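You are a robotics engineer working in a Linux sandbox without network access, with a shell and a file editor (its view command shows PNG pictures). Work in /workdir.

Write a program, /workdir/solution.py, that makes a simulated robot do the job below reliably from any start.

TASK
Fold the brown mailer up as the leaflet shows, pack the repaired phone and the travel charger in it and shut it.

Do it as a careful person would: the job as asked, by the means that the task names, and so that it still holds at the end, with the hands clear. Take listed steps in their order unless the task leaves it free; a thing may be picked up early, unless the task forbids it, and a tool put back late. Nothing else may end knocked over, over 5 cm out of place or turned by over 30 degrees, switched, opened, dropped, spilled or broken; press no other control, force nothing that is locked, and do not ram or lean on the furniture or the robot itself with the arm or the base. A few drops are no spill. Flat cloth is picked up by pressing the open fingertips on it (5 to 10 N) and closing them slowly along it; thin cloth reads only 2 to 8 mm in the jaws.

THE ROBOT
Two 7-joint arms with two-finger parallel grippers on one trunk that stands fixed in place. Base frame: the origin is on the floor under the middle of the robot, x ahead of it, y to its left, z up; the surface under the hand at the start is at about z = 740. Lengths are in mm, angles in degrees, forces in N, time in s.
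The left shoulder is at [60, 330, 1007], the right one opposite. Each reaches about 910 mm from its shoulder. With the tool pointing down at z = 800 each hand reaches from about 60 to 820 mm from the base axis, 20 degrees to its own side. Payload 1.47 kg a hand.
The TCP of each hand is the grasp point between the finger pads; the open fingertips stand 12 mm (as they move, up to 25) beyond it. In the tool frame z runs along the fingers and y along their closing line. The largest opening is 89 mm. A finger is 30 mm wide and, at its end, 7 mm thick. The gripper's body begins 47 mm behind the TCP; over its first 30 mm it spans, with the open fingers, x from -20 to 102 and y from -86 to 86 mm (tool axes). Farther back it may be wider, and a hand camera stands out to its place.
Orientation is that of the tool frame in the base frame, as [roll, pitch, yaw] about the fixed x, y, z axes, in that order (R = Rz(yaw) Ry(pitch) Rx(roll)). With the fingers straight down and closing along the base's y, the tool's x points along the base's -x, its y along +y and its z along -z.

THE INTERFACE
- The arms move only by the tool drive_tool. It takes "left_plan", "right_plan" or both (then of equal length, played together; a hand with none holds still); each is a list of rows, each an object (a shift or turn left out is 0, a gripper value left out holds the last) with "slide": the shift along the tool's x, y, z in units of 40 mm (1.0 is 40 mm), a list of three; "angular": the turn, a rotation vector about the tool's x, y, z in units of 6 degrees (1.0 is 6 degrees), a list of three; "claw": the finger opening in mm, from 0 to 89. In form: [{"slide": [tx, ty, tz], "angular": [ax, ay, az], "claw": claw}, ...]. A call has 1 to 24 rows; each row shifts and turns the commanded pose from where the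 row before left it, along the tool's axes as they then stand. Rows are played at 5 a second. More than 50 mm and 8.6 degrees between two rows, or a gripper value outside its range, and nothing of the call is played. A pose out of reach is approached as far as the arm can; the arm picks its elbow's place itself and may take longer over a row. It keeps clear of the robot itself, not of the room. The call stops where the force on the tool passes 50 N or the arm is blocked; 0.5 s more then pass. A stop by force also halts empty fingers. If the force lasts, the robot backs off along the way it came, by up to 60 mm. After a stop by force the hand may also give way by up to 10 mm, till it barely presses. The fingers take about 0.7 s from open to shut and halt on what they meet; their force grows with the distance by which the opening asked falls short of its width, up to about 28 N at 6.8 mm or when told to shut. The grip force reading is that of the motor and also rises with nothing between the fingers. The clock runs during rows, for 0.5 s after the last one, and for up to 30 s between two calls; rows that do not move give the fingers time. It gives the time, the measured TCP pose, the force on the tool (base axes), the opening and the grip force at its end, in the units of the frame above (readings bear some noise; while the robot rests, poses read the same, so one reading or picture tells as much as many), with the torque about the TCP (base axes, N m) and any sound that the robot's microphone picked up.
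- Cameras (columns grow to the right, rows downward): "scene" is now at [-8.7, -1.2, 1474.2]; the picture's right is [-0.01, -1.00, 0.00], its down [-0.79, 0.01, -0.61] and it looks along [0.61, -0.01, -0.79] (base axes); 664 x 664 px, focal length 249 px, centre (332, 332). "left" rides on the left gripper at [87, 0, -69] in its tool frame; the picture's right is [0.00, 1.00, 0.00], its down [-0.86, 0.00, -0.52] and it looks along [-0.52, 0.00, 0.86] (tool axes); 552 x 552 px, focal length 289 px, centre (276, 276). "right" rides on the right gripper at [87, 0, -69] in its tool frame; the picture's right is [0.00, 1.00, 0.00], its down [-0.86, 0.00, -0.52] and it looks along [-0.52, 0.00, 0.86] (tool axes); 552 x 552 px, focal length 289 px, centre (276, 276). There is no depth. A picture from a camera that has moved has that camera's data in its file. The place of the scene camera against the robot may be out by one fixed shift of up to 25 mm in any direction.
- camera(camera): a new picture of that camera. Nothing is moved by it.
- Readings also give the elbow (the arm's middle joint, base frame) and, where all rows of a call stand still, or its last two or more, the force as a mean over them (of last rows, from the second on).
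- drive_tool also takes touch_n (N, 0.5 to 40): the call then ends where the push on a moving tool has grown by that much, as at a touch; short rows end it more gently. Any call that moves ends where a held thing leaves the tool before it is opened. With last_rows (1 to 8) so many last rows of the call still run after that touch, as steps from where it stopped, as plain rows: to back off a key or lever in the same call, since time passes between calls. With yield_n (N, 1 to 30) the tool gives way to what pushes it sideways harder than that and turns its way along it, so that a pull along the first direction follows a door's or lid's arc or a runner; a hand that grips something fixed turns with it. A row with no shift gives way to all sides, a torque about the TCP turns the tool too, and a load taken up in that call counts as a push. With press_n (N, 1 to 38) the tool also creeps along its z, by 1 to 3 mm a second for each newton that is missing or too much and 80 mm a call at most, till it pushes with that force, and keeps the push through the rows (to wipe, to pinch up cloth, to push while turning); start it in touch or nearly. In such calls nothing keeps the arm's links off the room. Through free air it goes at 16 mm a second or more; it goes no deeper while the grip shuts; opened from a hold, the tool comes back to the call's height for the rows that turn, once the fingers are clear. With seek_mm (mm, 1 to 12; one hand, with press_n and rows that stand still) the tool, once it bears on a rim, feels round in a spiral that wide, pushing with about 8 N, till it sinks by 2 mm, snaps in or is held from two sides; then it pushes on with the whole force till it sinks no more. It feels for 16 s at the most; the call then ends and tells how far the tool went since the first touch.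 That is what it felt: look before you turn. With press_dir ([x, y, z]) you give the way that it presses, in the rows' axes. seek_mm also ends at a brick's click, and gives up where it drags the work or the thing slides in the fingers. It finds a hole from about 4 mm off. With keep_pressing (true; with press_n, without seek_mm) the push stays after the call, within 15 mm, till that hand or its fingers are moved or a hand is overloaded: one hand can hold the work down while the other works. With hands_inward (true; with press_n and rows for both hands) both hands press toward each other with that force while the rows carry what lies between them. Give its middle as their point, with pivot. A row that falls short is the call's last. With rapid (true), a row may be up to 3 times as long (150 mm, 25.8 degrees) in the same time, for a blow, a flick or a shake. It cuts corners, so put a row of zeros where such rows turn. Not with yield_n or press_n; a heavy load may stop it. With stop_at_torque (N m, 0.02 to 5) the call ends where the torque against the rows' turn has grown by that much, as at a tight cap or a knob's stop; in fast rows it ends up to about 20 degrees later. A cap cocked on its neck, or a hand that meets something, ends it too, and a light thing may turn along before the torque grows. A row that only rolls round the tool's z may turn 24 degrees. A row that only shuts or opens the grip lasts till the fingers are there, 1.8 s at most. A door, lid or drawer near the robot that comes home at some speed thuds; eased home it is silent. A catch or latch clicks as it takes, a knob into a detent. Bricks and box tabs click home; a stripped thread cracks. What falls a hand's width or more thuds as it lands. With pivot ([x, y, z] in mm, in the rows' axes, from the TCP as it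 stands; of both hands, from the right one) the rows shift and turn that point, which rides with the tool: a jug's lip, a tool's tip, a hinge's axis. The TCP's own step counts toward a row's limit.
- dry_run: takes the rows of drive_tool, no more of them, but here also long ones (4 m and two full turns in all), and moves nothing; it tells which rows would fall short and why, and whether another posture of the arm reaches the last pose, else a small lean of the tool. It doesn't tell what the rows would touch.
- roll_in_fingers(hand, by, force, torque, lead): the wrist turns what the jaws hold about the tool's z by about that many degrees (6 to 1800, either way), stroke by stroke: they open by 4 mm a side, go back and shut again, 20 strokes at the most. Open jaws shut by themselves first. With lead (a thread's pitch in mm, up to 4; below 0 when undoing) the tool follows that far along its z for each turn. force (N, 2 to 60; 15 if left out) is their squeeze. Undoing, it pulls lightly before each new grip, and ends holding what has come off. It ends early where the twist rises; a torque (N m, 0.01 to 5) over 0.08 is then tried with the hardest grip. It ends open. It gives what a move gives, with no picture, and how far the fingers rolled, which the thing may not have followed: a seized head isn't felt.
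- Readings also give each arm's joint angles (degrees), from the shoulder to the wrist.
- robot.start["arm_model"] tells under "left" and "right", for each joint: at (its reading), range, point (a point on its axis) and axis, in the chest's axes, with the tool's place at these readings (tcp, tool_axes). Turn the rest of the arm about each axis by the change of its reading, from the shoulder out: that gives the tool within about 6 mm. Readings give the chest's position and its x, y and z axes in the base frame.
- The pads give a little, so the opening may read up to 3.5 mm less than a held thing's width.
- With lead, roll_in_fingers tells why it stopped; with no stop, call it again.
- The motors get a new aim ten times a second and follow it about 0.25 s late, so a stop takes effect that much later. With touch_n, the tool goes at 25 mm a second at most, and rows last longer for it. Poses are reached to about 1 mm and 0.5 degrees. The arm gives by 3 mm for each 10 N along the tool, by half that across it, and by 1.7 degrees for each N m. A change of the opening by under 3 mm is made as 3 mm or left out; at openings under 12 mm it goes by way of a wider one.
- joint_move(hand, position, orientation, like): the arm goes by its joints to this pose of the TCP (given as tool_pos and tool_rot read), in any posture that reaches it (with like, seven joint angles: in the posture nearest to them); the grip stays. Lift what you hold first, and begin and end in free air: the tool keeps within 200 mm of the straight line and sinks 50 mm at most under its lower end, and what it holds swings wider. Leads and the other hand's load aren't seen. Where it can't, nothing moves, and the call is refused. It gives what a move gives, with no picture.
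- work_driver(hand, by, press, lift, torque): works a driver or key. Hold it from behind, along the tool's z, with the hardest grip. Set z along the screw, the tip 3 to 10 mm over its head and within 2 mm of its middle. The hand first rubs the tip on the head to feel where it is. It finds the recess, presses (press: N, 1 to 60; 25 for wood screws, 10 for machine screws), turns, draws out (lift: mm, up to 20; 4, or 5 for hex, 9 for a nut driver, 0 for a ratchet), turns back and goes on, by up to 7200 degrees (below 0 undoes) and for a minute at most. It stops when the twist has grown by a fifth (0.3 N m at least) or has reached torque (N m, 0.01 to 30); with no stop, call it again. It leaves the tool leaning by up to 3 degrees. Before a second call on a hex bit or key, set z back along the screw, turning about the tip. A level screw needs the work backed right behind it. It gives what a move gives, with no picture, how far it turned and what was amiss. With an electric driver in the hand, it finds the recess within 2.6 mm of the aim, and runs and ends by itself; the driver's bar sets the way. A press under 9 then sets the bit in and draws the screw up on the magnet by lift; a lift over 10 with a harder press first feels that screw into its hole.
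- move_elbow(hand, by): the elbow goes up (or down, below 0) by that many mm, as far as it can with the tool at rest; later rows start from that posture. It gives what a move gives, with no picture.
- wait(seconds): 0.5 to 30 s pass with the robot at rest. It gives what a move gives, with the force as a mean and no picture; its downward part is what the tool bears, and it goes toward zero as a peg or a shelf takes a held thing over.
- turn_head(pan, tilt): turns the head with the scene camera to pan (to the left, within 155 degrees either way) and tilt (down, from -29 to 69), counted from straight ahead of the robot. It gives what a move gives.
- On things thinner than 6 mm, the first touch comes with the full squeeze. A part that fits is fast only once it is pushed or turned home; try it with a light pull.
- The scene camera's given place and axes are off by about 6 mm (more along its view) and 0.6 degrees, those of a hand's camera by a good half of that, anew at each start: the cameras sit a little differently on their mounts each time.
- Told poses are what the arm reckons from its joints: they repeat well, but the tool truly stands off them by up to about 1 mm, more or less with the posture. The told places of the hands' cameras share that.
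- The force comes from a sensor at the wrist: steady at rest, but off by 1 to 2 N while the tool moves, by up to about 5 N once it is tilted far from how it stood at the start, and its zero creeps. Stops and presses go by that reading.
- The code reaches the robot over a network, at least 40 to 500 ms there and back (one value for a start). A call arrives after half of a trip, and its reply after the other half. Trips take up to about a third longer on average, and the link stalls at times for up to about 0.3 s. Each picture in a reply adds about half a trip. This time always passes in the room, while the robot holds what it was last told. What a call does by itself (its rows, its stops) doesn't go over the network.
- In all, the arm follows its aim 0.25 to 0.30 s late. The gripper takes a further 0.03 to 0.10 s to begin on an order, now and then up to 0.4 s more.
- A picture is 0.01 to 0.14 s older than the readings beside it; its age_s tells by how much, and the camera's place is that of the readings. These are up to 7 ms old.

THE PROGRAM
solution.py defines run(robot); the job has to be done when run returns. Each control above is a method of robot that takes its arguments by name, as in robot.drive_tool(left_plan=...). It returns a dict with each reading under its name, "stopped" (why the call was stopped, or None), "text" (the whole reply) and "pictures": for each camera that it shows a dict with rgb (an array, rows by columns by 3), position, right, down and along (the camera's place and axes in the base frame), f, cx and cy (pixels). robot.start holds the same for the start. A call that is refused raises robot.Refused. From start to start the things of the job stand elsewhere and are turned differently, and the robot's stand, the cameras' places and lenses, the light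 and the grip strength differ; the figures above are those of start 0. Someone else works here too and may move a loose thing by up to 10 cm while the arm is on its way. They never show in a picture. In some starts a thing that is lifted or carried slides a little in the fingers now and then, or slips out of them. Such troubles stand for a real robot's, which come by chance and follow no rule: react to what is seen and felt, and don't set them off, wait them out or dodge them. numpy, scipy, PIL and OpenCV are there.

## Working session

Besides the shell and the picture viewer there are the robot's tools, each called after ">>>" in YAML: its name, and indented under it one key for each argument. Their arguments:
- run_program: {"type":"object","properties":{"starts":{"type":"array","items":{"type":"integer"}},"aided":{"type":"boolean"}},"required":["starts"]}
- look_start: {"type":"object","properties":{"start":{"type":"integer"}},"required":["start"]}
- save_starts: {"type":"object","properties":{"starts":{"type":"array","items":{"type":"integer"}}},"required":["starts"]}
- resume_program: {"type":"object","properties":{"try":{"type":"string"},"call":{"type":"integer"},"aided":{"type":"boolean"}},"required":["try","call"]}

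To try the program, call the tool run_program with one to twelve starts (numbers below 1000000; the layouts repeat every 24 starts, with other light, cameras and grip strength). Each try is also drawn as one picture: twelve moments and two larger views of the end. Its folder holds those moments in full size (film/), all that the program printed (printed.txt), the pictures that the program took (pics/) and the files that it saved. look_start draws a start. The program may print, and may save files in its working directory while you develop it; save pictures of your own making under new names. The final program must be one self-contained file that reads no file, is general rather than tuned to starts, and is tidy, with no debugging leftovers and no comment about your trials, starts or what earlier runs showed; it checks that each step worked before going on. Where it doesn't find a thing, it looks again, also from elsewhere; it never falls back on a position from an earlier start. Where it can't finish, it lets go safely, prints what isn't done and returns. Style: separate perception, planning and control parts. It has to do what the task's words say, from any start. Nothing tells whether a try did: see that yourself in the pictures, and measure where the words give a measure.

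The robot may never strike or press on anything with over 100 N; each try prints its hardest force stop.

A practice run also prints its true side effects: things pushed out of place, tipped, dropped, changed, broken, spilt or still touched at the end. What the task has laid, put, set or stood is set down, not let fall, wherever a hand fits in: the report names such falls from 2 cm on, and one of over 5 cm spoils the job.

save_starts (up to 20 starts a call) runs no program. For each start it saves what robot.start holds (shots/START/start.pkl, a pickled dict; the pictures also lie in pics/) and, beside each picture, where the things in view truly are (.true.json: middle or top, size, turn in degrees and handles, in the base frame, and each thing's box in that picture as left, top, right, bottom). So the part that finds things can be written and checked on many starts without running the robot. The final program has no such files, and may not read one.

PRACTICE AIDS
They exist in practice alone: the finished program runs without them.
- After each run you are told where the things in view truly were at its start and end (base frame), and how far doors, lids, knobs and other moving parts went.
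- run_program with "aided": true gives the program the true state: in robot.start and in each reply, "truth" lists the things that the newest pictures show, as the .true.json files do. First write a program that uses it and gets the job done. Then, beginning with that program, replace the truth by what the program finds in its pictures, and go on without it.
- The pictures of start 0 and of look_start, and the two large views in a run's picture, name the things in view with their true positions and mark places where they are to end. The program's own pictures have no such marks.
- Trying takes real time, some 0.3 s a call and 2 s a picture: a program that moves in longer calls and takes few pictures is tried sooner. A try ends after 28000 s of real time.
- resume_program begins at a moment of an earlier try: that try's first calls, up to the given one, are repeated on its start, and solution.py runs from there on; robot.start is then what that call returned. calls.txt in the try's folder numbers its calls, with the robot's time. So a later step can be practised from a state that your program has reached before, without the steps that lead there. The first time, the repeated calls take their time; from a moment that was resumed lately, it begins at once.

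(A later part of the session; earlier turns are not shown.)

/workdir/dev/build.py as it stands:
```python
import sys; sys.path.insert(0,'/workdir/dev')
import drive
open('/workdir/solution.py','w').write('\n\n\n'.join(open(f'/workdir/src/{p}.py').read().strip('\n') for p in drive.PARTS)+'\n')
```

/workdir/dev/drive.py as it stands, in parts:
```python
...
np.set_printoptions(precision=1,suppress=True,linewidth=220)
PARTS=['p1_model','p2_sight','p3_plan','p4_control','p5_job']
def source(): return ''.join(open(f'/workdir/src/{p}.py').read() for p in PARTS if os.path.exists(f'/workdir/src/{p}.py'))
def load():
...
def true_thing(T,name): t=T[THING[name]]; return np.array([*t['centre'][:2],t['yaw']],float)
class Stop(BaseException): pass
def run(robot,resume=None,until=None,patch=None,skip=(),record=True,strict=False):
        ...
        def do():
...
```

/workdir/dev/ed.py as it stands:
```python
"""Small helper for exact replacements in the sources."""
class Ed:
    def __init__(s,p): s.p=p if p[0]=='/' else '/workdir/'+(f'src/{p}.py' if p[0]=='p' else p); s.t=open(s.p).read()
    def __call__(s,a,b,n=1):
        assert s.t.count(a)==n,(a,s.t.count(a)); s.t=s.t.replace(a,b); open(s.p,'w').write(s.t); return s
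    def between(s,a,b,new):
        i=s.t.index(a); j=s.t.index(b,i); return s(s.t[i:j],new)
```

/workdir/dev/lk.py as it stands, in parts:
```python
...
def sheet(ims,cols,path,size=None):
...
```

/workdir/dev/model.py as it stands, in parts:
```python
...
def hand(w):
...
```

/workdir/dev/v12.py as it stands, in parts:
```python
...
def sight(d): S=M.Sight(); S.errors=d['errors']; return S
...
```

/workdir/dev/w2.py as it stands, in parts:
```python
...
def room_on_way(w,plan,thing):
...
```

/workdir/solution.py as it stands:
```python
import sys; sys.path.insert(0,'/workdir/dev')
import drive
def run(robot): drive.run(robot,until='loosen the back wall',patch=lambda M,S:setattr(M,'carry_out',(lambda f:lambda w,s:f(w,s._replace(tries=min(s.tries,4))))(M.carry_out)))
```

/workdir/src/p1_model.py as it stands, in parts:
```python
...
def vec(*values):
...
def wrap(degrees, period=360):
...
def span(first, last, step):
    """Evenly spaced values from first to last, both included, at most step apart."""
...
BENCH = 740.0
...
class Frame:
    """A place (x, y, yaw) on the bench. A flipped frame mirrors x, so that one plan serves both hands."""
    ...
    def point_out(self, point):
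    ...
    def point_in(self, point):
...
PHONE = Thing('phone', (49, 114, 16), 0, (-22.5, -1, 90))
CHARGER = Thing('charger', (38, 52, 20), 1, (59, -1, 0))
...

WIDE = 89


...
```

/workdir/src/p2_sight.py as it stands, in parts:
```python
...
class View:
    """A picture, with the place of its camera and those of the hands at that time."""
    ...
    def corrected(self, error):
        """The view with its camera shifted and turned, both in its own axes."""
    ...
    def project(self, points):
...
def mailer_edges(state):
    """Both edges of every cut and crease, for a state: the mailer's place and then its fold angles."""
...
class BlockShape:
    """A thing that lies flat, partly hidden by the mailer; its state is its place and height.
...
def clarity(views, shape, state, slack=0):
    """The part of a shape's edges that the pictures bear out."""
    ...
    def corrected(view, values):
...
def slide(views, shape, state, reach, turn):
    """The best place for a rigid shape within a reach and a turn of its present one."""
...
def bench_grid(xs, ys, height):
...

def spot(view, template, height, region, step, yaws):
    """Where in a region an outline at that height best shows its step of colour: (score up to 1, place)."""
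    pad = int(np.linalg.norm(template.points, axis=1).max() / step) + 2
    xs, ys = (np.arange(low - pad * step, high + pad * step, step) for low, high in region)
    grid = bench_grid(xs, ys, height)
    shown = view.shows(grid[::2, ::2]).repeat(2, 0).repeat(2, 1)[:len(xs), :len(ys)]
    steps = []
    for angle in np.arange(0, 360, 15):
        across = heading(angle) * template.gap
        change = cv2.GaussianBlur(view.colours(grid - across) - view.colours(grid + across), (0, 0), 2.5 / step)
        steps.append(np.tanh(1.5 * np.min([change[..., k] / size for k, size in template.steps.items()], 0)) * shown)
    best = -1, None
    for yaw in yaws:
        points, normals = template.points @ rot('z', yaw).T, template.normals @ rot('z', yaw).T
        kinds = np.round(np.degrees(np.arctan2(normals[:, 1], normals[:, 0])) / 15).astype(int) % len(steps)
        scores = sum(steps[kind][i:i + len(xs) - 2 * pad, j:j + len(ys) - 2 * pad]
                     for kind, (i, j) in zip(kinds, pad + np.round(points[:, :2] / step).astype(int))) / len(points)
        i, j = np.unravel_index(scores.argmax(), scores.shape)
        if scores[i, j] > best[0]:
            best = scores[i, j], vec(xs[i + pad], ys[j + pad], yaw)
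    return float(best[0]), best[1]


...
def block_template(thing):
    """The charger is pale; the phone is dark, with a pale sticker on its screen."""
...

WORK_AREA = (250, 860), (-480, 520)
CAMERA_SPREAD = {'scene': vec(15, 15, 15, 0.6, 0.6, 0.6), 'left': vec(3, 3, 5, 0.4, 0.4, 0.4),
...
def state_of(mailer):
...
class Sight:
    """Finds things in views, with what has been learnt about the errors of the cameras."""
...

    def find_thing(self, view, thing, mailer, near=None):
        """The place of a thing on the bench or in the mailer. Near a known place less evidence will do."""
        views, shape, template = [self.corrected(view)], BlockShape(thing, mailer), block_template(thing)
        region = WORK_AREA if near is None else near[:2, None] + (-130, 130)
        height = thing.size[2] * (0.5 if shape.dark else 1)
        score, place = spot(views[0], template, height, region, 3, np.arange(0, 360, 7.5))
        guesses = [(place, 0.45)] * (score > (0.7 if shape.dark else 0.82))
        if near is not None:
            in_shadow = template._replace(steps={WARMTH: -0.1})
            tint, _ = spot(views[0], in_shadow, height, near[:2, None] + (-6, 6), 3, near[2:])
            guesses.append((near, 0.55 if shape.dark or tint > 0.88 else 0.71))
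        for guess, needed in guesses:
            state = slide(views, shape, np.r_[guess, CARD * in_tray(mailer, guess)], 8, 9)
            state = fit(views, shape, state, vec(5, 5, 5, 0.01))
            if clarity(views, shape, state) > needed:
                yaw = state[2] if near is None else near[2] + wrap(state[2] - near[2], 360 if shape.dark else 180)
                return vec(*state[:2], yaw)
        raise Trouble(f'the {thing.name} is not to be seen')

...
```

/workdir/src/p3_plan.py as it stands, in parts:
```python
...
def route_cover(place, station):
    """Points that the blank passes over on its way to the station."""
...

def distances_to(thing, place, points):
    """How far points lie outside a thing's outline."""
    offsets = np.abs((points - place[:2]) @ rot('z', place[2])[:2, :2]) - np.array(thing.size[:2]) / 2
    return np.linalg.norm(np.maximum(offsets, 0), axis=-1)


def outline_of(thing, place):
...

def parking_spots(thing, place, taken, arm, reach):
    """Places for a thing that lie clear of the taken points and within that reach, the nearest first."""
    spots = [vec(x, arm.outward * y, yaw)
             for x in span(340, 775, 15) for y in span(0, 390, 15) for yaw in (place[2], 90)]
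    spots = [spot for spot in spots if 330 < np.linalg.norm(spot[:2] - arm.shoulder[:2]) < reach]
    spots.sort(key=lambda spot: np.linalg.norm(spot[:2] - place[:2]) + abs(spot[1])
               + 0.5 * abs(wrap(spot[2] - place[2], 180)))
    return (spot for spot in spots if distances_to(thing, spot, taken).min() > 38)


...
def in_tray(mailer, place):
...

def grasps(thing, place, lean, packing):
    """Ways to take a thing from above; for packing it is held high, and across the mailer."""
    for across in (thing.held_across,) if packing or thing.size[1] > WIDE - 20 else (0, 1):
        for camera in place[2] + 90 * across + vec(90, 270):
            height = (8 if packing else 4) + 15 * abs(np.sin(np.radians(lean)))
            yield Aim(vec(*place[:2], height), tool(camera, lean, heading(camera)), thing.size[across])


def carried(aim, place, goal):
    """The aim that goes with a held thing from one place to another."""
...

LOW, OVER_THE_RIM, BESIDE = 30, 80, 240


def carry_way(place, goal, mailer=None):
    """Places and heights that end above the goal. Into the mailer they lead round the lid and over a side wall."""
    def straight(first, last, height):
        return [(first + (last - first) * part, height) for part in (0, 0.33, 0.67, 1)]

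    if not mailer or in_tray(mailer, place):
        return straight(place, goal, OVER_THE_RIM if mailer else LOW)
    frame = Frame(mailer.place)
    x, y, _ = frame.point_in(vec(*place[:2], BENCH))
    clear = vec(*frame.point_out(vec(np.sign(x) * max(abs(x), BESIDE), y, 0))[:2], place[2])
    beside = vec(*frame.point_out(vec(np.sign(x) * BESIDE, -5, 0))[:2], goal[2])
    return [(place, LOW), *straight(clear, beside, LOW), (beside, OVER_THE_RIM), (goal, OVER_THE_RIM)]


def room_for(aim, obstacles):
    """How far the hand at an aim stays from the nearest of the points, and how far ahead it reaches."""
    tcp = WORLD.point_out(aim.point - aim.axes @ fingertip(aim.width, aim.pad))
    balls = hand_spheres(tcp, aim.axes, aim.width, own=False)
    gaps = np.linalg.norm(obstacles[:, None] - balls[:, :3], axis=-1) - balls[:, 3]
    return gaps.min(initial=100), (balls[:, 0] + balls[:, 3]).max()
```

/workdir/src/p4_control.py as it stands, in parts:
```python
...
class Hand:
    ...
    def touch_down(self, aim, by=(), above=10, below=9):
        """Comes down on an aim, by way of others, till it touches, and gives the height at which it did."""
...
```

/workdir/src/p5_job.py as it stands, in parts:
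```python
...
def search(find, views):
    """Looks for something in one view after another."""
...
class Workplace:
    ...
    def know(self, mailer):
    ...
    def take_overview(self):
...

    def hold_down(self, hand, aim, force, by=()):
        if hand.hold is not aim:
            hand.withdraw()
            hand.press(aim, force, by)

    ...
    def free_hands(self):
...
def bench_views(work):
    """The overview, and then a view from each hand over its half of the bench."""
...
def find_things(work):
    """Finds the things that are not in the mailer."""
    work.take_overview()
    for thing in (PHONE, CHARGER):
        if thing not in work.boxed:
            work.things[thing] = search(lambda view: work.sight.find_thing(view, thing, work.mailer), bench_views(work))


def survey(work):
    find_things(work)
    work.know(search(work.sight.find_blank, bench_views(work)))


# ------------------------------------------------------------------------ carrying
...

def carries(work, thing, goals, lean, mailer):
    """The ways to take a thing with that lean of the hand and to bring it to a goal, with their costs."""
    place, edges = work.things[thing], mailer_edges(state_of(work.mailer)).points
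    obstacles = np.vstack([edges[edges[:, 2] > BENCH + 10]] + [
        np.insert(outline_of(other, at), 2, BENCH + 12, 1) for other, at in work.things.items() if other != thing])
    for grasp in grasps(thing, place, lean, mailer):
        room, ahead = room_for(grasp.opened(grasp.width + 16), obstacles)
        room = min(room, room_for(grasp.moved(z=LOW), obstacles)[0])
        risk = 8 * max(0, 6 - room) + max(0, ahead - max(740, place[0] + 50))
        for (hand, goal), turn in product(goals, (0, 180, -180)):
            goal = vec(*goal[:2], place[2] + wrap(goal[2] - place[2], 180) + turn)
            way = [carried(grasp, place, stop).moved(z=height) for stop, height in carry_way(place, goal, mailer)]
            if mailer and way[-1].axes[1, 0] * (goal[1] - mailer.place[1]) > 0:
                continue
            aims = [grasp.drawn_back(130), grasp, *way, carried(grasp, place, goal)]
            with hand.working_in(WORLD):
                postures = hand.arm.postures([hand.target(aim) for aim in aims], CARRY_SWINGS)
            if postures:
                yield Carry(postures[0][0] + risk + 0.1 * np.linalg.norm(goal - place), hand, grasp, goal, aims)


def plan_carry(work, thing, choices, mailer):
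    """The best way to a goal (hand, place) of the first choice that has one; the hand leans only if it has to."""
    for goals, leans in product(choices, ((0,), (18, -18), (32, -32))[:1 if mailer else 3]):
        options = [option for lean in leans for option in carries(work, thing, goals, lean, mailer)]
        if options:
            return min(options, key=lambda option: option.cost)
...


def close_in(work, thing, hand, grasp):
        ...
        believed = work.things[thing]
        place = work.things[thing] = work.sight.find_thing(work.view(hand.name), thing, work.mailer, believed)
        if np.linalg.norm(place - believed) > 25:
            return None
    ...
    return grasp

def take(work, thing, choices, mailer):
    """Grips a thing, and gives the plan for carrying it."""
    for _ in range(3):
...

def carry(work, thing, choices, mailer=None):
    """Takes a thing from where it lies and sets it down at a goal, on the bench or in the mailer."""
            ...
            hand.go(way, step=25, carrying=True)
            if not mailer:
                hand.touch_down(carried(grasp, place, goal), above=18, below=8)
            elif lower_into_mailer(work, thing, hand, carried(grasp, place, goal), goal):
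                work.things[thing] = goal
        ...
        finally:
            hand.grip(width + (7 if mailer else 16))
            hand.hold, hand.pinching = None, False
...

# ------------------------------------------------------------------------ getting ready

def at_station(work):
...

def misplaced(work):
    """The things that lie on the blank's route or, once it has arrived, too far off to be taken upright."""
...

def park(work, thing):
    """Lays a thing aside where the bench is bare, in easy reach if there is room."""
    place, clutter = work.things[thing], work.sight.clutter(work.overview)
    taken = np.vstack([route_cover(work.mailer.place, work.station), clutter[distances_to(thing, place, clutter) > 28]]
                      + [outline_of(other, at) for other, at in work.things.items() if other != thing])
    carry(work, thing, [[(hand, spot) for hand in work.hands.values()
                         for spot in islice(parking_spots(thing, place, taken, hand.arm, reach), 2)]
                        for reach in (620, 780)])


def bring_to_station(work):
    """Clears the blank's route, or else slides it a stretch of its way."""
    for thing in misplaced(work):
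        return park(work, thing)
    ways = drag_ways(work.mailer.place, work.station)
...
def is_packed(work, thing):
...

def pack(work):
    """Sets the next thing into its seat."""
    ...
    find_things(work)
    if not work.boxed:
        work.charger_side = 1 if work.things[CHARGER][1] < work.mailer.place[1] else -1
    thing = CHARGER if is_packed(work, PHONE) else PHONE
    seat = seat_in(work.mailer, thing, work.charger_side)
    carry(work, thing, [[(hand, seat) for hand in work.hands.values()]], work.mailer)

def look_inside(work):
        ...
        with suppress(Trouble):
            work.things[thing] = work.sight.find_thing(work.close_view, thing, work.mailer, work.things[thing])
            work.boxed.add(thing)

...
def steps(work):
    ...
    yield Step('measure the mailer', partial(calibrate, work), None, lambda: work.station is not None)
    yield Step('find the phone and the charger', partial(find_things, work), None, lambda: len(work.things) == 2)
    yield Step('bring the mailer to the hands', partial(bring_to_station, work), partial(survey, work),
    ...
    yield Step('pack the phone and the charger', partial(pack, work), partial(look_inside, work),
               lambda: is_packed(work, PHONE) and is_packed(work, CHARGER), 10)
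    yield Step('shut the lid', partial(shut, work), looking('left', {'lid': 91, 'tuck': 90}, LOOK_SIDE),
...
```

```bash
cd /workdir; python dev/build.py; sed -n '/^50 /,/^90 /p' runs/079_start259/log.txt | cut -c1-190; cat runs/079_start259/calls.txt | sed -n 74,84p
```

```text
50 t69 view:43 camer box=(-1,-1,1) 
   SEEN 4 find_thing s phone [ 442.6 -126.2  183.9] ERR [-0.4  0.8 -0.1] sc0.97 cl0.88 (0.2s)
   SEEN 5 find_thing s charger [693.  -82.   11.5] ERR [-0.   0.  -0.5] sc0.97 cl0.63 (0.2s)
=== bring the mailer to the hands (resume at 50)
51 t76 take:189 joint r[ 405.9 -302.2  195. ] w89 F[ 0.4 -0.1  0.1] q[-105   49  122  140  -42   76    6]  
52 t77 take:189 joint r[ 435.2 -214.1  170.2] w89 F[-0.7 -0.2  0. ] q[-84  39 110 134 -40  68 -17]  
53 t78 take:189 joint r[ 443.  -127.   145.1] w89 F[ 0.4 -0.1  0.2] q[-62  28  96 129 -33  58 -41]  
54 t78 view:43 camer  
   SEEN 6 find_thing r phone [ 443.5 -126.5  184.3] ERR [0.5 0.5 0.3] sc1.00 cl0.87 (0.1s)
55 t80 close_in:178 drive r[ 442.8 -125.    53. ] w69 F[0.2 0.4 0.1]  
56 t80 view:43 camer  
   SEEN 7 find_thing r phone [ 443.5 -125.9  184. ] ERR [0.5 1.1 0. ] sc1.00 cl0.85 (0.1s)
57 t82 close_in:178 drive r[ 443.9 -126.5    7.4] w69 F[-0.1 -0.4 -0.3]  
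58 t84 take:193 drive r[ 444.  -126.6    3.6] w49 F[-0.2 -0.3 -0.2] phone=(444,-127,8,-176,t0) 
59 t87 carry:223 drive r[ 594.6 -241.3   33.7] w49 F[-0.1 -0.6 -0.8] phone=(595,-242,38,-176,t0) 
60 t87 carry:225 drive r[ 594.9 -241.1   22.8] w49 F[-0.4 -0.1 -1.1] phone=(595,-242,27,-176,t0) 
61 t89 carry:225 drive r[ 595.3 -240.8    4. ] w49 F[ 0.  -0.2  1.1] phone=(595,-241,8,-176,t0) touch
62 t90 carry:232 drive r[ 595.2 -240.7    7. ] w65 F[ 0.3 -0.1  0.9]  
63 t92 carry:234 drive r[ 595.1 -240.8  156.2] w65 F[ 0.3 -0.1  0.6]  
64 t94 take_overview:55 joint r[290.4  81.8 175.1] w65 F[0.3 0.4 0.7] q[-74  37  92 117 -39  70 -33]  
65 t96 take_overview:55 joint r[340.1   1.1 193.3] w65 F[-0.6 -0.4  0. ] q[-100   46  114  131  -43   76   -3]  
66 t97 take_overview:55 joint r[389.6 -89.9 212.9] w65 F[0.3 0.4 0.2] q[-127   56  132  143  -38   83   26]  
67 t97 view:43 camer  
   SEEN 8 find_thing s phone [ 594.5 -241.5  183. ] ERR [-0.5 -0.5 -1. ] sc0.95 cl0.87 (0.3s)
   SEEN 9 find_thing s charger [693.  -81.9 191.5] ERR [-0.   0.1 -0.5] sc0.97 cl0.63 (0.2s)
   SEEN 10 find_blank s [571.5 170.5 -11.6]  ERR [ 0.4  0.6 -0.6]  sc0.85 clnan (0.7s)
=== bring the mailer to the hands (resume at 67)
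68 t102 take:189 drive r[ 360.3 -389.5  220.5] w89 F[-0.2 -0.1  0.1] box=(-0,-1,1) 
69 t103 take:189 joint r[ 436.6 -327.2  205.6] w89 F[-0.1  0.1  0.4] q[-101   49  117  133  -44   79   43]  
70 t106 take:189 joint r[ 510.3 -267.   190.7] w89 F[ 0.  -0.1 -0.3] q[-76  43  99 120 -44  75  59]  
71 t107 take:189 joint r[ 582.9 -205.4  175.7] w89 F[ 0.2 -0.3 -0.2] q[-48  40  77 102 -42  73  76]  
72 t108 take:189 joint r[ 648.8 -143.9  161.2] w89 F[ 0.1  0.2 -0.2] q[-21  46  58  80 -38  75  94]  
73 t109 take:189 joint r[692.2 -82.3 145.5] w89 F[-0.5  0.   0. ] q[  3  52  36  57 -28  78 112]  
74 t109 view:43 camer  
   SEEN 11 find_thing r charger [694.2 -81.9 192.9] ERR [1.2 0.1 0.9] sc1.00 cl0.84 (0.1s)
75 t112 close_in:178 drive r[695.4 -81.6  53.1] w58 F[ 0.3 -0.3  0.3]  
76 t112 view:43 camer  
   SEEN 12 find_thing r charger [694.4 -82.6 192.2] ERR [ 1.4 -0.6  0.2] sc1.00 cl0.85 (0.1s)
77 t115 close_in:178 drive r[694.  -82.4   5.8] w58 F[0.  0.4 0.1]  
78 t116 take:193 drive r[693.8 -81.7   3.3] w38 F[-0.3  0.6 -0.1]  
79 t120 carry:223 drive r[ 503.9 -300.1   32.3] w38 F[-0.2  0.1 -0.5] charger=(503,-300,40,11,t0) 
80 t121 carry:225 drive r[ 505.  -299.6   20.4] w38 F[0.  0.2 0. ] charger=(504,-299,28,11,t0) 
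81 t123 carry:225 drive r[ 505.2 -300.1    2.7] w38 F[-0.1  0.   0.8] charger=(505,-300,10,11,t0) touch
82 t124 carry:232 drive r[ 505.1 -300.1    4.7] w54 F[-0.1  0.3  0.3] charger=(505,-300,10,12,t0) 
83 t125 carry:234 drive r[ 504.1 -299.7  154.5] w54 F[ 0.1  0.1 -0.1]  
84 t126 take_overview:55 joint r[329.4  79.1 173.2] w54 F[-0.  -0.3  0.1] q[-78  10  82 120 -12  59  60]  
85 t128 take_overview:55 joint r[359.9  17.  191.3] w54 F[-0.1  0.1  0.1] q[-107   34  112  129  -34   69   45]  
86 t129 take_overview:55 joint r[390.1 -90.3 210.3] w54 F[0.1 0.1 0. ] q[-126   57  131  143  -40   84   27]  
87 t129 view:43 camer  
   SEEN 13 find_thing s phone [ 594.4 -241.5  183. ] ERR [-0.6 -0.5 -1. ] sc0.95 cl0.87 (0.3s)
   SEEN 14 find_thing s charger [ 503.6 -299.3    8.2] ERR [-1.4  0.7 -3.8] sc0.97 cl0.67 (0.2s)
   SEEN 15 find_blank s [571.5 170.5 -11.6]  ERR [ 0.4  0.6 -0.6]  sc0.86 clnan (0.7s)
=== bring the mailer to the hands (resume at 87)
88 t132 bring_to_station:266 drive l[359.9 389.7 207.5] w0 F[-0.3 -0.4 -0.2]  
89 t133 bring_to_station:266 joint l[428.7 338.6 181.4] w0 F[-0.4  0.  -0.2] q[-104   49  117  135  -43   77   30]  
90 t134 bring_to_station:266 joint l[491.8 287.4 155.1] w0 F[-0.1  0.2  0.1] q[-83  41 100 126 -43  70  32]  
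74 109.4 s camera
75 111.5 s drive_tool
76 111.5 s camera
77 114.8 s drive_tool
78 116.5 s drive_tool
79 119.9 s drive_tool
80 120.7 s drive_tool
81 122.7 s drive_tool
82 123.7 s drive_tool
83 125.0 s drive_tool
84 126.5 s joint_move
```

```bash
cd /workdir/dev; python - <<'E'
from ed import Ed
e=Ed('p2_sight')
e("""# Points on an outline with their normals, and the steps of colour between that gap inside and outside of it.
""","""# Points on an outline with their normals, and the kinds of step in colour between that gap inside and outside of it.
""")
e("""        steps.append(np.tanh(1.5 * np.min([change[..., k] / size for k, size in template.steps.items()], 0)) * shown)
""","""        kinds = [np.min([change[..., k] / size for k, size in kind.items()], 0) for kind in template.steps]
        steps.append(np.tanh(1.5 * np.max(kinds, 0)) * shown)
""")
e("""        kinds = np.round(np.degrees(np.arctan2(normals[:, 1], normals[:, 0])) / 15).astype(int) % len(steps)
        scores = sum(steps[kind][i:i + len(xs) - 2 * pad, j:j + len(ys) - 2 * pad]
                     for kind, (i, j) in zip(kinds, pad + np.round(points[:, :2] / step).astype(int))) / len(points)
""","""        facings = np.round(np.degrees(np.arctan2(normals[:, 1], normals[:, 0])) / 15).astype(int) % len(steps)
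        scores = sum(steps[facing][i:i + len(xs) - 2 * pad, j:j + len(ys) - 2 * pad]
                     for facing, (i, j) in zip(facings, pad + np.round(points[:, :2] / step).astype(int))) / len(points)
""")
e("6, {LIGHTNESS: -0.16, WARMTH: 0.12})","6, [{LIGHTNESS: -0.16, WARMTH: 0.12}])")
e("5, {LIGHTNESS: 0.12, WARMTH: -0.1})","5, [{LIGHTNESS: 0.12, WARMTH: -0.1}, {LIGHTNESS: 1.8}])")
e("7, {LIGHTNESS: -0.8})","7, [{LIGHTNESS: -0.8}])")
e("template._replace(steps={WARMTH: -0.1})","template._replace(steps=[{WARMTH: -0.1}])")
e('''"""The charger is pale; the phone is dark, with a pale sticker on its screen."""''','''"""The charger is pale against the bench, and bright beside the phone; that is dark, with a pale sticker."""''')
E
cat > v5.py <<'E'
"""find_thing on the plain pictures of an unaided run."""
import drive,json,cv2,sys,glob,numpy as np
M=drive.load()
def view(f):
    d=json.load(open(f[:-4]+'.json')); d['rgb']=cv2.imread(f)[...,::-1]
    return M.View(f[:-4].split('_')[-1],d,{'x':(np.array([-999,0,0.]),np.eye(3),0)})
sp=M.spot
def spot(*a): r=sp(*a); print('  score %.2f'%r[0],r[1],end=' '); return r
M.spot=spot
for f in sys.argv[1:]:
    for t in(M.PHONE,M.CHARGER):
        print(f[-14:],t.name,end='')
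        try: print(M.Sight().find_thing(view(f),t,M.Mailer(M.vec(571,170,-11),{})))
        except M.Trouble as e: print(e)
E
python v5.py ../runs/078_start259/pics/{107_scene,114_right,121_left,138_scene}.png; cat v4.py
```

```text
/107_scene.png phone  score 0.94 [ 547. -369.  270.] [ 544.5 -366.3  270.3]
/107_scene.png charger  score 0.93 [ 514.  -312.     7.5] [ 518.4 -312.1    4.3]
/114_right.png phone  score 0.86 [ 529. -354.  270.] [ 525.7 -352.6  269.6]
/114_right.png charger  score 0.96 [ 496.  -300.     7.5] [ 500.7 -301.6    9.2]
s/121_left.png phone  score 0.55 [ 562. -378.    0.] the phone is not to be seen
s/121_left.png charger  score 0.88 [ 502.  -300.     7.5] [ 501.4 -299.9   -0.4]
/138_scene.png phone  score 0.94 [ 547. -369.  270.] [ 544.4 -366.2  270.4]
/138_scene.png charger  score 0.92 [ 514.  -312.     7.5] [ 518.5 -312.2    4.2]
from lk import *
import drive,time,sys
M=drive.load()
def view(d): return M.View(d['camera'],d['picture'],d['hands'])
def truth(d): return M.Mailer(*drive.true_mailer(d['truth']))
def err(m,t):
    e=np.r_[M.Frame(t.place).point_in(np.r_[m.place[:2],740])[:2],M.wrap(m.place[2]-t.place[2])]
    return f'{e} '+' '.join(f'{drive.AB(k)}{m.folds.get(k,0)-v:+.0f}' for k,v in t.folds.items() if abs(m.folds.get(k,0)-v)>3)
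def draw(v,rgb,shape,state,col=(0,255,0)):
    im=np.ascontiguousarray(rgb).copy(); _,e=M.seen_edges(v,shape,state)
    im=cv2.resize(im,None,fx=2,fy=2,interpolation=cv2.INTER_CUBIC)
    for p in v.project(e.points): cv2.circle(im,tuple(np.round((p*2+.5)*4).astype(int)),3,col,-1,cv2.LINE_AA,2)
    return im
def calibrated(run):
    L=list(looks(run)); c=[i for i,d in enumerate(L) if d['name']=='calibrate'][0]
    sc=[d for d in L[:c] if d['name']=='find_mailer'][-1]['views'][0]
    S=M.Sight(); t=time.time(); b=S.find_blank(view(sc)); tr=truth(L[c]['views'][0]); print('blank',err(b,tr))
    vs=[view(v) for v in L[c]['views']]+[view(sc)]
    m=S.calibrate(vs[-1],vs[:-1],b); print('calibrated',err(m,tr),f'{time.time()-t:.1f}s',{k:v.round(2) for k,v in S.errors.items()})
    print('clarity',[round(M.clarity([S.corrected(v)],M.MailerShape(),M.state_of(m)),2) for v in vs])
    return S,m,L[c]['views']+[sc]
if __name__=='__main__':
    for run in('069_start3','069_start12','064_start12'):
        S,m,D=calibrated(run)
    sheet([cv2.resize(draw(S.corrected(view(d)),d['picture']['rgb'],M.MailerShape(),M.state_of(m)),(660,660),interpolation=cv2.INTER_AREA) for d in D[:6]],3,'a.png')
```

```bash
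cd /workdir/dev; cat > v6.py <<'E'
"""Replays find_thing looks; also the best score away from the true charger."""
from v4 import *
from multiprocessing import Pool
def one(f):
    d=pickle.load(open(f,'rb'))
    if d['name']!='find_thing' or d['args'][0][1]!='charger' or 'travel charger' not in d['views'][0]['truth']: return
    S=M.Sight(); S.errors=d['errors']; v=view(d['views'][0]); a=d['args']; m=M.Mailer(*a[1][1:]); near=a[2] if len(a)>2 else None
    tr=drive.true_thing(d['views'][0]['truth'],'charger')
    try: r=S.find_thing(v,M.CHARGER,m,near); e=np.linalg.norm(r[:2]-tr[:2])
    except M.Trouble: e=np.nan
    old=np.nan if d['result'] is None else np.linalg.norm(d['result'][:2]-tr[:2])
    v=S.corrected(v); v.balls=np.vstack([v.balls,[*tr[:2],750,40]]); T=M.block_template(M.CHARGER)
    reg=M.WORK_AREA if near is None else near[:2,None]+(-130,130)
    s=[M.spot(v,t,20,reg,3,np.arange(0,180,7.5)) for t in(T._replace(steps=T.steps[:1]),T)]
    return f[14:],v.camera,old,e,s[0][0],s[1][0],s[1][1]
fs=sorted(glob.glob('/workdir/runs/07[3-9]_*/look_*.pkl'))
with Pool(4) as p: R=[r for r in p.map(one,fs,chunksize=8) if r]
print(len(R),'looks; max err old/new',np.nanmax([r[2] for r in R]),np.nanmax([r[3] for r in R]),'missed',sum(np.isnan(r[2]) for r in R),sum(np.isnan(r[3]) for r in R))
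for r in sorted(R,key=lambda r:-r[5])[:8]: print(r[:2],np.round(r[2:6],2).tolist(),r[6])
for r in R:
    if not r[3]<4: print('bad',r[:4])
E
nproc; time python v6.py
```

```text
2
574 looks; max err old/new 6.218644571677144 6.606594605843267 missed 5 0
('077_start13/look_055.pkl', 'scene') [1.49, 1.49, 0.93, 0.93] [583. 492. 105.]
('073_start13/look_061.pkl', 'scene') [2.49, 2.49, 0.93, 0.93] [583. 492. 105.]
('077_start13/look_061.pkl', 'scene') [1.49, 1.49, 0.92, 0.92] [583. 492. 105.]
('077_start13/look_072.pkl', 'scene') [1.66, 1.66, 0.92, 0.92] [583. 492. 105.]
('073_start13/look_055.pkl', 'scene') [2.49, 2.49, 0.92, 0.92] [583. 492. 105.]
('074_start6/look_005.pkl', 'scene') [2.78, 2.78, 0.9, 0.9] [679. -87. 165.]
('073_start13/look_015.pkl', 'scene') [2.5, 2.5, 0.9, 0.9] [583.  501.  172.5]
('073_start13/look_021.pkl', 'scene') [2.48, 2.48, 0.9, 0.9] [583.  501.  172.5]
bad ('074_start7/look_012.pkl', 'right', nan, np.float64(6.606594605843267))
bad ('075_start4/look_005.pkl', 'scene', np.float64(4.1897417431124415), np.float64(4.1897417431124415))
bad ('075_start4/look_009.pkl', 'scene', np.float64(4.163060186925527), np.float64(4.163060186925527))
bad ('077_start13/look_063.pkl', 'right', np.float64(6.218644571677144), np.float64(6.218644571677144))
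bad ('077_start4/look_005.pkl', 'scene', np.float64(4.240396794687715), np.float64(4.240396794687715))
bad ('077_start4/look_009.pkl', 'scene', np.float64(4.1892905198892105), np.float64(4.1892905198892105))
real	1m59.437s
user	3m44.608s
sys	0m11.262s
```

```bash
cd /workdir/dev; cat > v7.py <<'E'
from v4 import *
ims=[]
for f,p in (('077_start13/look_055.pkl',(583,492,105)),('073_start13/look_015.pkl',(583,501,172.5)),('074_start6/look_005.pkl',(679,-87,165))):
    d=pickle.load(open('/workdir/runs/'+f,'rb')); S=M.Sight(); S.errors=d['errors']; v=S.corrected(view(d['views'][0])); m=M.Mailer(*d['args'][1][1:])
    tr=drive.true_thing(d['views'][0]['truth'],'charger'); sh=M.BlockShape(M.CHARGER,m)
    for q in (p,tr):
        st=M.slide([v],sh,np.r_[q,0],8,9); st=M.fit([v],sh,st,M.vec(5,5,5,.01))
        sc=M.spot(v,M.block_template(M.CHARGER),20,st[:2,None]+(-9,9),3,np.arange(0,180,7.5))[0]
        print(f,st,'cl %.2f sc %.2f'%(M.clarity([v],sh,st),sc))
        c=v.project(np.r_[q[:2],760]).astype(int); im=d['views'][0]['picture']['rgb'][c[1]-40:c[1]+40,c[0]-40:c[0]+40]
        ims.append(cv2.resize(im,(320,320),interpolation=cv2.INTER_CUBIC))
sheet(ims[::2]+ims[1::2],3,'a.png')
E
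python v7.py
```

```text
077_start13/look_055.pkl [583.4 492.4  95.8   0. ] cl 0.56 sc 0.92
077_start13/look_055.pkl [ 596.5 -209.9  104.    -0. ] cl 0.61 sc 0.99
073_start13/look_015.pkl [584.7 499.6 176.    0. ] cl 0.55 sc 0.87
073_start13/look_015.pkl [ 595.9 -210.5  104.    -0. ] cl 0.61 sc 0.99
074_start6/look_005.pkl [685.8 -81.1 170.4   0. ] cl 0.61 sc 0.89
074_start6/look_005.pkl [ 588.1 -126.1  132.1    0. ] cl 0.62 sc 0.99
```

View /workdir/dev/a.png

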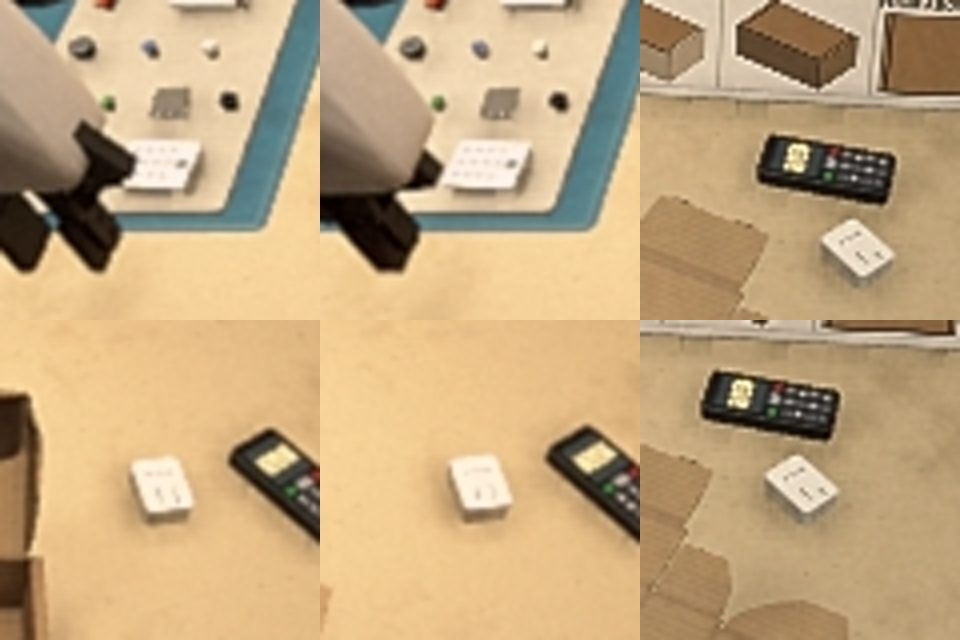

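```bash
cd /workdir/dev; python - <<'E'
from ed import Ed
import re
e=Ed('p2_sight')
e('''def spot(view, template, height, region, step, yaws):
    """Where in a region an outline at that height best shows its step of colour: (score up to 1, place)."""
''','''def spot(view, template, height, region, step, yaws, doubt=lambda points: 0):
    """Where in a region an outline at that height best shows its step of colour: (score up to 1, place)."""
''')
e('''    best = -1, None
    for yaw in yaws:
        points, normals = template''','''    best, doubts = (-1, None), doubt(grid[pad:-pad, pad:-pad, :2])
    for yaw in yaws:
        points, normals = template''')
e('''                     for facing, (i, j) in zip(facings, pad + np.round(points[:, :2] / step).astype(int))) / len(points)
''','''                     for facing, (i, j) in zip(facings, pad + np.round(points[:, :2] / step).astype(int)))
        scores = scores / len(points) - doubts
''')
e('''WORK_AREA = (250''','''def doubt_at(thing, known, points):
    """What speaks against a thing at each point: it is far from its last place, or the phone's face is there."""
    last = known[thing][:2] if thing in known else np.mean(WORK_AREA, 1)
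    on_phone = thing is CHARGER and distances_to(PHONE, known[PHONE], points) < 10
    return np.minimum(np.linalg.norm(points - last, axis=-1) / 5000, 0.1) + 0.1 * on_phone


WORK_AREA = (250''')
e.between("    def find_thing(","        if near is not None:\n            in_shadow",'''    def find_thing(self, view, thing, mailer, known, nearby=False):
        """The place of a thing on the bench or in the mailer. Sought near its last place, less evidence will do."""
        views, shape, template = [self.corrected(view)], BlockShape(thing, mailer), block_template(thing)
        near, height = known.get(thing), thing.size[2] * (0.5 if shape.dark else 1)
        region = near[:2, None] + (-130, 130) if nearby else WORK_AREA
        score, place = spot(views[0], template, height, region, 3, np.arange(0, 360, 7.5),
                            partial(doubt_at, thing, known))
        guesses = [(place, 0.45)] * (score > (0.68 if shape.dark else 0.8))
''')
e("        if near is not None:\n            in_shadow","        if nearby:\n            in_shadow")
e("yaw = state[2] if near is None else near[2] + wrap(state[2] - near[2], 360 if shape.dark else 180)","yaw = near[2] + wrap(state[2] - near[2], 360 if shape.dark else 180) if nearby else state[2]")

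p=Ed('p3_plan')
dist=p.t[p.t.index('def distances_to('):p.t.index('def parking_spots')]
p(dist,'')
m=Ed('p1_model')
m("WIDE = 89\n","\n"+dist+"WIDE = 89\n")
p('''def parking_spots(''','''def room_taken(mailer, station):
    """Points that a thing laid aside keeps clear of: the blank's route, or the standing mailer and its lid."""
    if not mailer.folds:
        return route_cover(mailer.place, station)
    return Frame(mailer.place).point_out(bench_grid(span(-150, 150, 30), span(-90, 270, 30), 0)).reshape(-1, 3)[:, :2]


def parking_spots(''')
p("LOW, OVER_THE_RIM, BESIDE = 30, 80, 240","LOW, OVER_THE_RIM, BESIDE = 42, 80, 240")
p.between("def carry_way(","def room_for(",'''def carry_way(place, goal, mailer):
    """Places and heights that end above the goal. They lead round a standing lid, and in over a side wall."""
    def straight(first, last, height):
        return [(first + (last - first) * part, height) for part in (0, 0.33, 0.67, 1)]

    if not mailer.folds or in_tray(mailer, place):
        return straight(place, goal, OVER_THE_RIM if mailer.folds else LOW)
    frame = Frame(mailer.place)
    x, y, _ = frame.point_in(vec(*place[:2], BENCH))
    clear = vec(*frame.point_out(vec(np.sign(x) * max(abs(x), BESIDE), y, 0))[:2], place[2])
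    if not in_tray(mailer, goal):
        return [(place, LOW), *straight(clear, goal, LOW)]
    beside = vec(*frame.point_out(vec(np.sign(x) * BESIDE, -5, 0))[:2], goal[2])
    return [(place, LOW), *straight(clear, beside, LOW), (beside, OVER_THE_RIM), (goal, OVER_THE_RIM)]


''')
j=Ed('p5_job')
j('''            work.things[thing] = search(lambda view: work.sight.find_thing(view, thing, work.mailer), bench_views(work))
''','''            search(partial(work.find, thing), bench_views(work))
''')
j('''    def hold_down(self''','''    def find(self, thing, view, nearby=False):
        self.things[thing] = self.sight.find_thing(view, thing, self.mailer, self.things, nearby)
        return self.things[thing]

    def hold_down(self''')
j('''    """Finds the things that are not in the mailer."""
    work.take_overview()
''','''    """Finds the things that are not in the mailer."""
''')
j('''def survey(work):
    find_things(work)
    work.know(search(work.sight.find_blank, bench_views(work)))
''','''def survey(work):
    work.take_overview()
    work.know(search(work.sight.find_blank, bench_views(work)))
    find_things(work)
''')
j("partial(find_things, work), None, lambda: len(work.things) == 2)","partial(survey, work), None, lambda: len(work.things) == 2)")
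j("def carries(work, thing, goals, lean, mailer):","def carries(work, thing, goals, lean, packing):")
j("grasps(thing, place, lean, mailer):","grasps(thing, place, lean, packing):")
j("carry_way(place, goal, mailer)]","carry_way(place, goal, work.mailer)]",2)
j("if mailer and way[-1].axes[1, 0] * (goal[1] - mailer.place[1]) > 0:","if packing and way[-1].axes[1, 0] * (goal[1] - work.mailer.place[1]) > 0:")
j("def plan_carry(work, thing, choices, mailer):","def plan_carry(work, thing, choices, packing):")
j("[:1 if mailer else 3]","[:1 if packing else 3]")
j("carries(work, thing, goals, lean, mailer)]","carries(work, thing, goals, lean, packing)]")
j("        place = work.things[thing] = work.sight.find_thing(work.view(hand.name), thing, work.mailer, believed)\n","        place = work.find(thing, work.view(hand.name), nearby=True)\n")
j("def take(work, thing, choices, mailer):","def take(work, thing, choices, packing):")
j("plan_carry(work, thing, choices, mailer)\n","plan_carry(work, thing, choices, packing)\n")
j("def carry(work, thing, choices, mailer=None):","def carry(work, thing, choices, packing=False):")
j("take(work, thing, choices, mailer)\n","take(work, thing, choices, packing)\n")
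j('''            if not mailer:
                hand.touch_down(carried(grasp, place, goal), above=18, below=8)
''','''            if not packing:
                hand.touch_down(carried(grasp, place, goal), above=24, below=8)
                work.things[thing] = goal
''')
j("(7 if mailer else 16)","(7 if packing else 16)")
j('''# ------------------------------------------------------------------------ getting ready
''','''def park(work, thing):
    """Lays a thing aside where the bench is bare, in easy reach if there is room, and not across a standing mailer."""
    place, clutter = work.things[thing], work.sight.clutter(work.overview)
    taken = np.vstack([room_taken(work.mailer, work.station), clutter[distances_to(thing, place, clutter) > 28]]
                      + [outline_of(other, at) for other, at in work.things.items() if other != thing])
    hands = [hand for hand in work.hands.values()
             if not work.mailer.folds or hand.arm.outward * (place[1] - work.mailer.place[1]) >= 0]
    carry(work, thing, [[(hand, spot) for hand in hands
                         for spot in islice(parking_spots(thing, place, taken, hand.arm, reach), 2)]
                        for reach in (620, 780)])


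# ------------------------------------------------------------------------ getting ready
''')
j.between("def misplaced(work):","def bring_to_station",'''def in_the_way(work):
    """The things that lie on the blank's route."""
    cover = route_cover(work.mailer.place, work.station)
    return [thing for thing, place in work.things.items() if distances_to(thing, place, cover).min() < 22]


''')
j("misplaced(work)","in_the_way(work)",2)
j.between("def pack(work):","    if not work.boxed:\n        work.charger_side",'''def awkward(work):
    """The loose things that a hand cannot take upright: too far off, or the charger too near the phone."""
    loose = {thing: place for thing, place in work.things.items() if not in_tray(work.mailer, place)}
    if len(loose) == 2 and distances_to(PHONE, loose[PHONE], outline_of(CHARGER, loose[CHARGER])).min() < 20:
        return [CHARGER]
    return [thing for thing, place in loose.items()
            if min(np.linalg.norm(place[:2] - hand.arm.shoulder[:2]) for hand in work.hands.values()) > 680]


def pack(work):
    """Sets the next thing into its seat, once none lies awkwardly."""
    work.free_hands()
    work.take_overview()
    find_things(work)
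    for thing in awkward(work):
        return park(work, thing)
''')
j("for hand in work.hands.values()]], work.mailer)","for hand in work.hands.values()]], packing=True)")
j("            work.things[thing] = work.sight.find_thing(work.close_view, thing, work.mailer, work.things[thing])\n","            work.find(thing, work.close_view, nearby=True)\n")
j("is_packed(work, CHARGER), 10)","is_packed(work, CHARGER), 12)")
d=Ed('dev/drive.py')
d("def spot(*a): r=sp(*a)","def spot(*a,**k): r=sp(*a,**k)")
E
sed -n 78,105p ../src/p1_model.py; grep -n "STICKER = " -A22 ../src/p1_model.py
```

```text
class Frame:
    """A place (x, y, yaw) on the bench. A flipped frame mirrors x, so that one plan serves both hands."""

    def __init__(self, place, flipped=False):
        sign = -1 if flipped else 1
        self.origin = vec(place[0], place[1], BENCH)
        self.axes = rot('z', place[2]) @ np.diag([sign, 1, 1])
        self.jaws = np.diag([1, sign, 1])

    def point_out(self, point):
        return self.origin + point @ self.axes.T

    def point_in(self, point):
        return (point - self.origin) @ self.axes

    def pose_out(self, point, axes):
        return self.point_out(point), self.axes @ axes @ self.jaws

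    def pose_in(self, point, axes):
        return self.point_in(point), self.axes.T @ axes @ self.jaws


WORLD = Frame((0, 0, 0))


# ======================================================================== models

CARD = 2.7
155:STICKER = rectangle(-15.2, 15.2, 17.4, 34.2)
156-
157-
158-def distances_to(thing, place, points):
159-    """How far points lie outside a thing's outline."""
160-    offsets = np.abs((points - place[:2]) @ rot('z', place[2])[:2, :2]) - np.array(thing.size[:2]) / 2
161-    return np.linalg.norm(np.maximum(offsets, 0), axis=-1)
162-
163-
164-def outline_of(thing, place):
165-    half = np.array(thing.size[:2]) / 2
166-    grid = np.stack(np.meshgrid(span(-half[0], half[0], 8), span(-half[1], half[1], 8)), -1).reshape(-1, 2)
167-    return place[:2] + grid @ rot('z', place[2])[:2, :2].T
168-
169-
170-WIDE = 89
171-
172-
173-def finger_reach(width):
174-    """How far the fingertips stand beyond the TCP; they swing on 55 mm links."""
175-    return np.sqrt(55 ** 2 - (width / 2 - 9) ** 2) - 29.7
176-
177-
```

```bash
cd /workdir/dev; python - <<'E'
from ed import Ed
j=Ed('p5_job')
j.between("def awkward(work):","def pack(work):",'''def is_awkward(work, thing):
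    """Whether a thing on the bench is too far off to be taken upright, or the charger has no room for the fingers."""
    place = work.things[thing]
    others = np.vstack([mailer_edges(state_of(work.mailer)).points[:, :2], outline_of(PHONE, work.things[PHONE])])
    crowded = thing is CHARGER and distances_to(thing, place, others).min() < 20
    far = min(np.linalg.norm(place[:2] - hand.arm.shoulder[:2]) for hand in work.hands.values()) > 680
    return (crowded or far) and not in_tray(work.mailer, place)


''')
j('''    for thing in awkward(work):
        return park(work, thing)
''','''    for thing in (CHARGER, PHONE):
        if is_awkward(work, thing):
            return park(work, thing)
''')
m=Ed('p1_model')
m("WIDE = 89\n","WIDE = 89  # the largest opening of the fingers\n")
w=Ed('dev/w2.py')
w("def carry(work,thing,choices,mailer=None):","def carry(work,thing,choices,packing=False):\n        mailer=packing")
w("if not mailer else ' room%.0f/%.0f'%room_on_way(w,p,thing))); work.things[thing]=p.goal","if not mailer else '')+(' room%.0f/%.0f'%room_on_way(w,p,thing) if w.mailer.folds else '')+f' c{p.cost:.0f}'); work.things[thing]=p.goal\n        if packing: w.boxed.add(thing)")
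w("M.misplaced","M.in_the_way")
w("w.free_hands=lambda:0; M.find_things=lambda w:0","w.free_hands=w.take_overview=lambda:0; M.find_things=lambda w:0; out.append('|')")
w("for t in(M.PHONE,M.CHARGER): M.pack(w); w.boxed.add(t)","for k in range(8):\n            if len(w.boxed)<2: M.pack(w)\n        assert len(w.boxed)==2")
E
(python w2.py 0 0 $(seq 0 11) > o1.txt 2>&1 &  python w2.py 0 0 $(seq 12 23) > o2.txt 2>&1; wait); cat o1.txt o2.txt
```

```text
0 pr[510 -195]>[505 -300]l0 c15 d d d | pr[505 -300] room100/100 c43 cr[642 -246] room64/40 c31 3s
1 pr[464 -83]>[595 -255]l0 c26 cr[638 -163]>[460 -285]l0 c26 d d d d d | pr[595 -255] room100/100 c40 cr[460 -285] room79/60 c27 5s
2 pr[485 -219]>[610 -225]l0 c17 cr[681 -76]>[670 -315]l0 c28 d d d d | pr[610 -225] room93/86 c39 cr[670 -315] room100/59 c49 6s
3 pr[509 -77]>[610 -210]l0 c22 cl[723 188]>[775 195]l18 c9 d d d pr[610 -210]>[640 -210]l0 c7 d | cl[775 195]>[670 225]l18 room100/55 c15 pr[640 -210] room88/56 c42 cl[670 225] room62/40 c32 15s
4 pr[668 -153]>[655 -210]l0 c13 d d d d | cr[818 -129]>[520 -210]l18 room100/65 c43 pr[655 -210] room84/81 c68 cr[520 -210] room6/6 c21 6s
5 pr[718 -128]>[670 -225]l0 c33 cr[526 -1]>[535 -285]l0 c32 d d d d | pr[670 -225] room100/100 c41 cr[535 -285] room100/60 c29 5s
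6 pr[682 -110]>[670 -240]l0 c21 cr[586 -128]>[580 -210]l0 c12 d d d d | pr[670 -240] room100/100 c42 cr[580 -210] room27/23 c24 5s
7 pr[558 -204]>[595 -240]l0 c9 cr[534 -80]>[460 -285]l0 c26 d d d d d | pr[595 -240] room100/97 c40 cr[460 -285] room79/60 c27 5s
8 pr[458 -85]>[610 -210]l0 c24 cr[714 -131]>[670 -315]l0 c27 d d d d | pr[610 -210] room78/73 c38 cr[670 -315] room100/49 c72 6s
9 d | cr[763 -177]>[655 -210]l18 room85/53 c17 pr[728 -282] room100/100 c108 cr[655 -210] room61/35 c30 3s
10 pr[514 -142]>[580 -240]l0 c16 cr[747 -53]>[670 -255]l18 c26 d d d d d | pr[580 -240] room100/100 c37 cr[670 -255] room100/48 c34 7s
11 pr[495 -155]>[610 -210]l0 c17 d d d d | cr[727 -194]>[670 -300]l0 room100/100 c23 pr[610 -210] room78/73 c38 cr[670 -300] room100/47 c81 3s
12 cr[714 -73]>[610 -210]l0 c21 d d d d | pr[699 -265] room100/100 c57 cr[610 -210] room60/57 c25 4s
13 d d d d d | cr[741 -281]>[655 -210]l0 room100/100 c29 pr[601 -320] room100/100 c48 cr[655 -210] room61/35 c30 2s
14 pr[523 -145]>[565 -270]l0 c17 d d d | pr[565 -270] room100/100 c41 cr[669 -191] room80/52 c41 3s
15 pr[648 -198]>[655 -210]l0 c10 d d d d | pr[655 -210] room95/93 c69 cr[540 -352] room100/59 c35 2s
16 pr[494 -167]>[610 -225]l0 c17 cr[646 -129]>[550 -300]l0 c24 d d d d | pr[610 -225] room93/92 c38 cr[550 -300] room100/51 c32 5s
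17 pr[668 -3]>[655 -210]l0 c62 d d d d | cr[791 -143]>[535 -225]l18 room80/63 c36 pr[655 -210] room84/81 c68 cr[535 -225] room71/60 c24 6s
18 cr[662 -112]>[625 -210]l0 c14 d d d d d | pr[702 -280] room100/100 c82 cr[625 -210] room82/37 c28 3s
19 pr[443 -127]>[595 -240]l0 c23 cr[693 -82]>[505 -300]l0 c39 d d d | pr[595 -240] room100/100 c38 cr[505 -300] room100/54 c30 5s
20 pr[584 -138]>[520 -300]l0 c21 d d d d d | pr[520 -300] room100/100 c43 cr[654 -297] room100/54 c36 3s
21 pr[597 -118]>[610 -210]l0 c15 cr[696 -123]>[670 -315]l0 c30 d | pr[610 -210] room78/73 c38 cr[670 -315] room100/60 c49 5s
22 d d d d | cr[747 -335]>[550 -240]l0 room100/88 c32 pr[657 -266] room100/100 c44 cr[550 -240] room56/51 c25 1s
23 pr[535 -122]>[610 -210]l0 c16 cr[734 -118]>[670 -300]l0 c28 d d d d | pr[610 -210] room78/73 c38 cr[670 -300] room100/49 c37 5s
```

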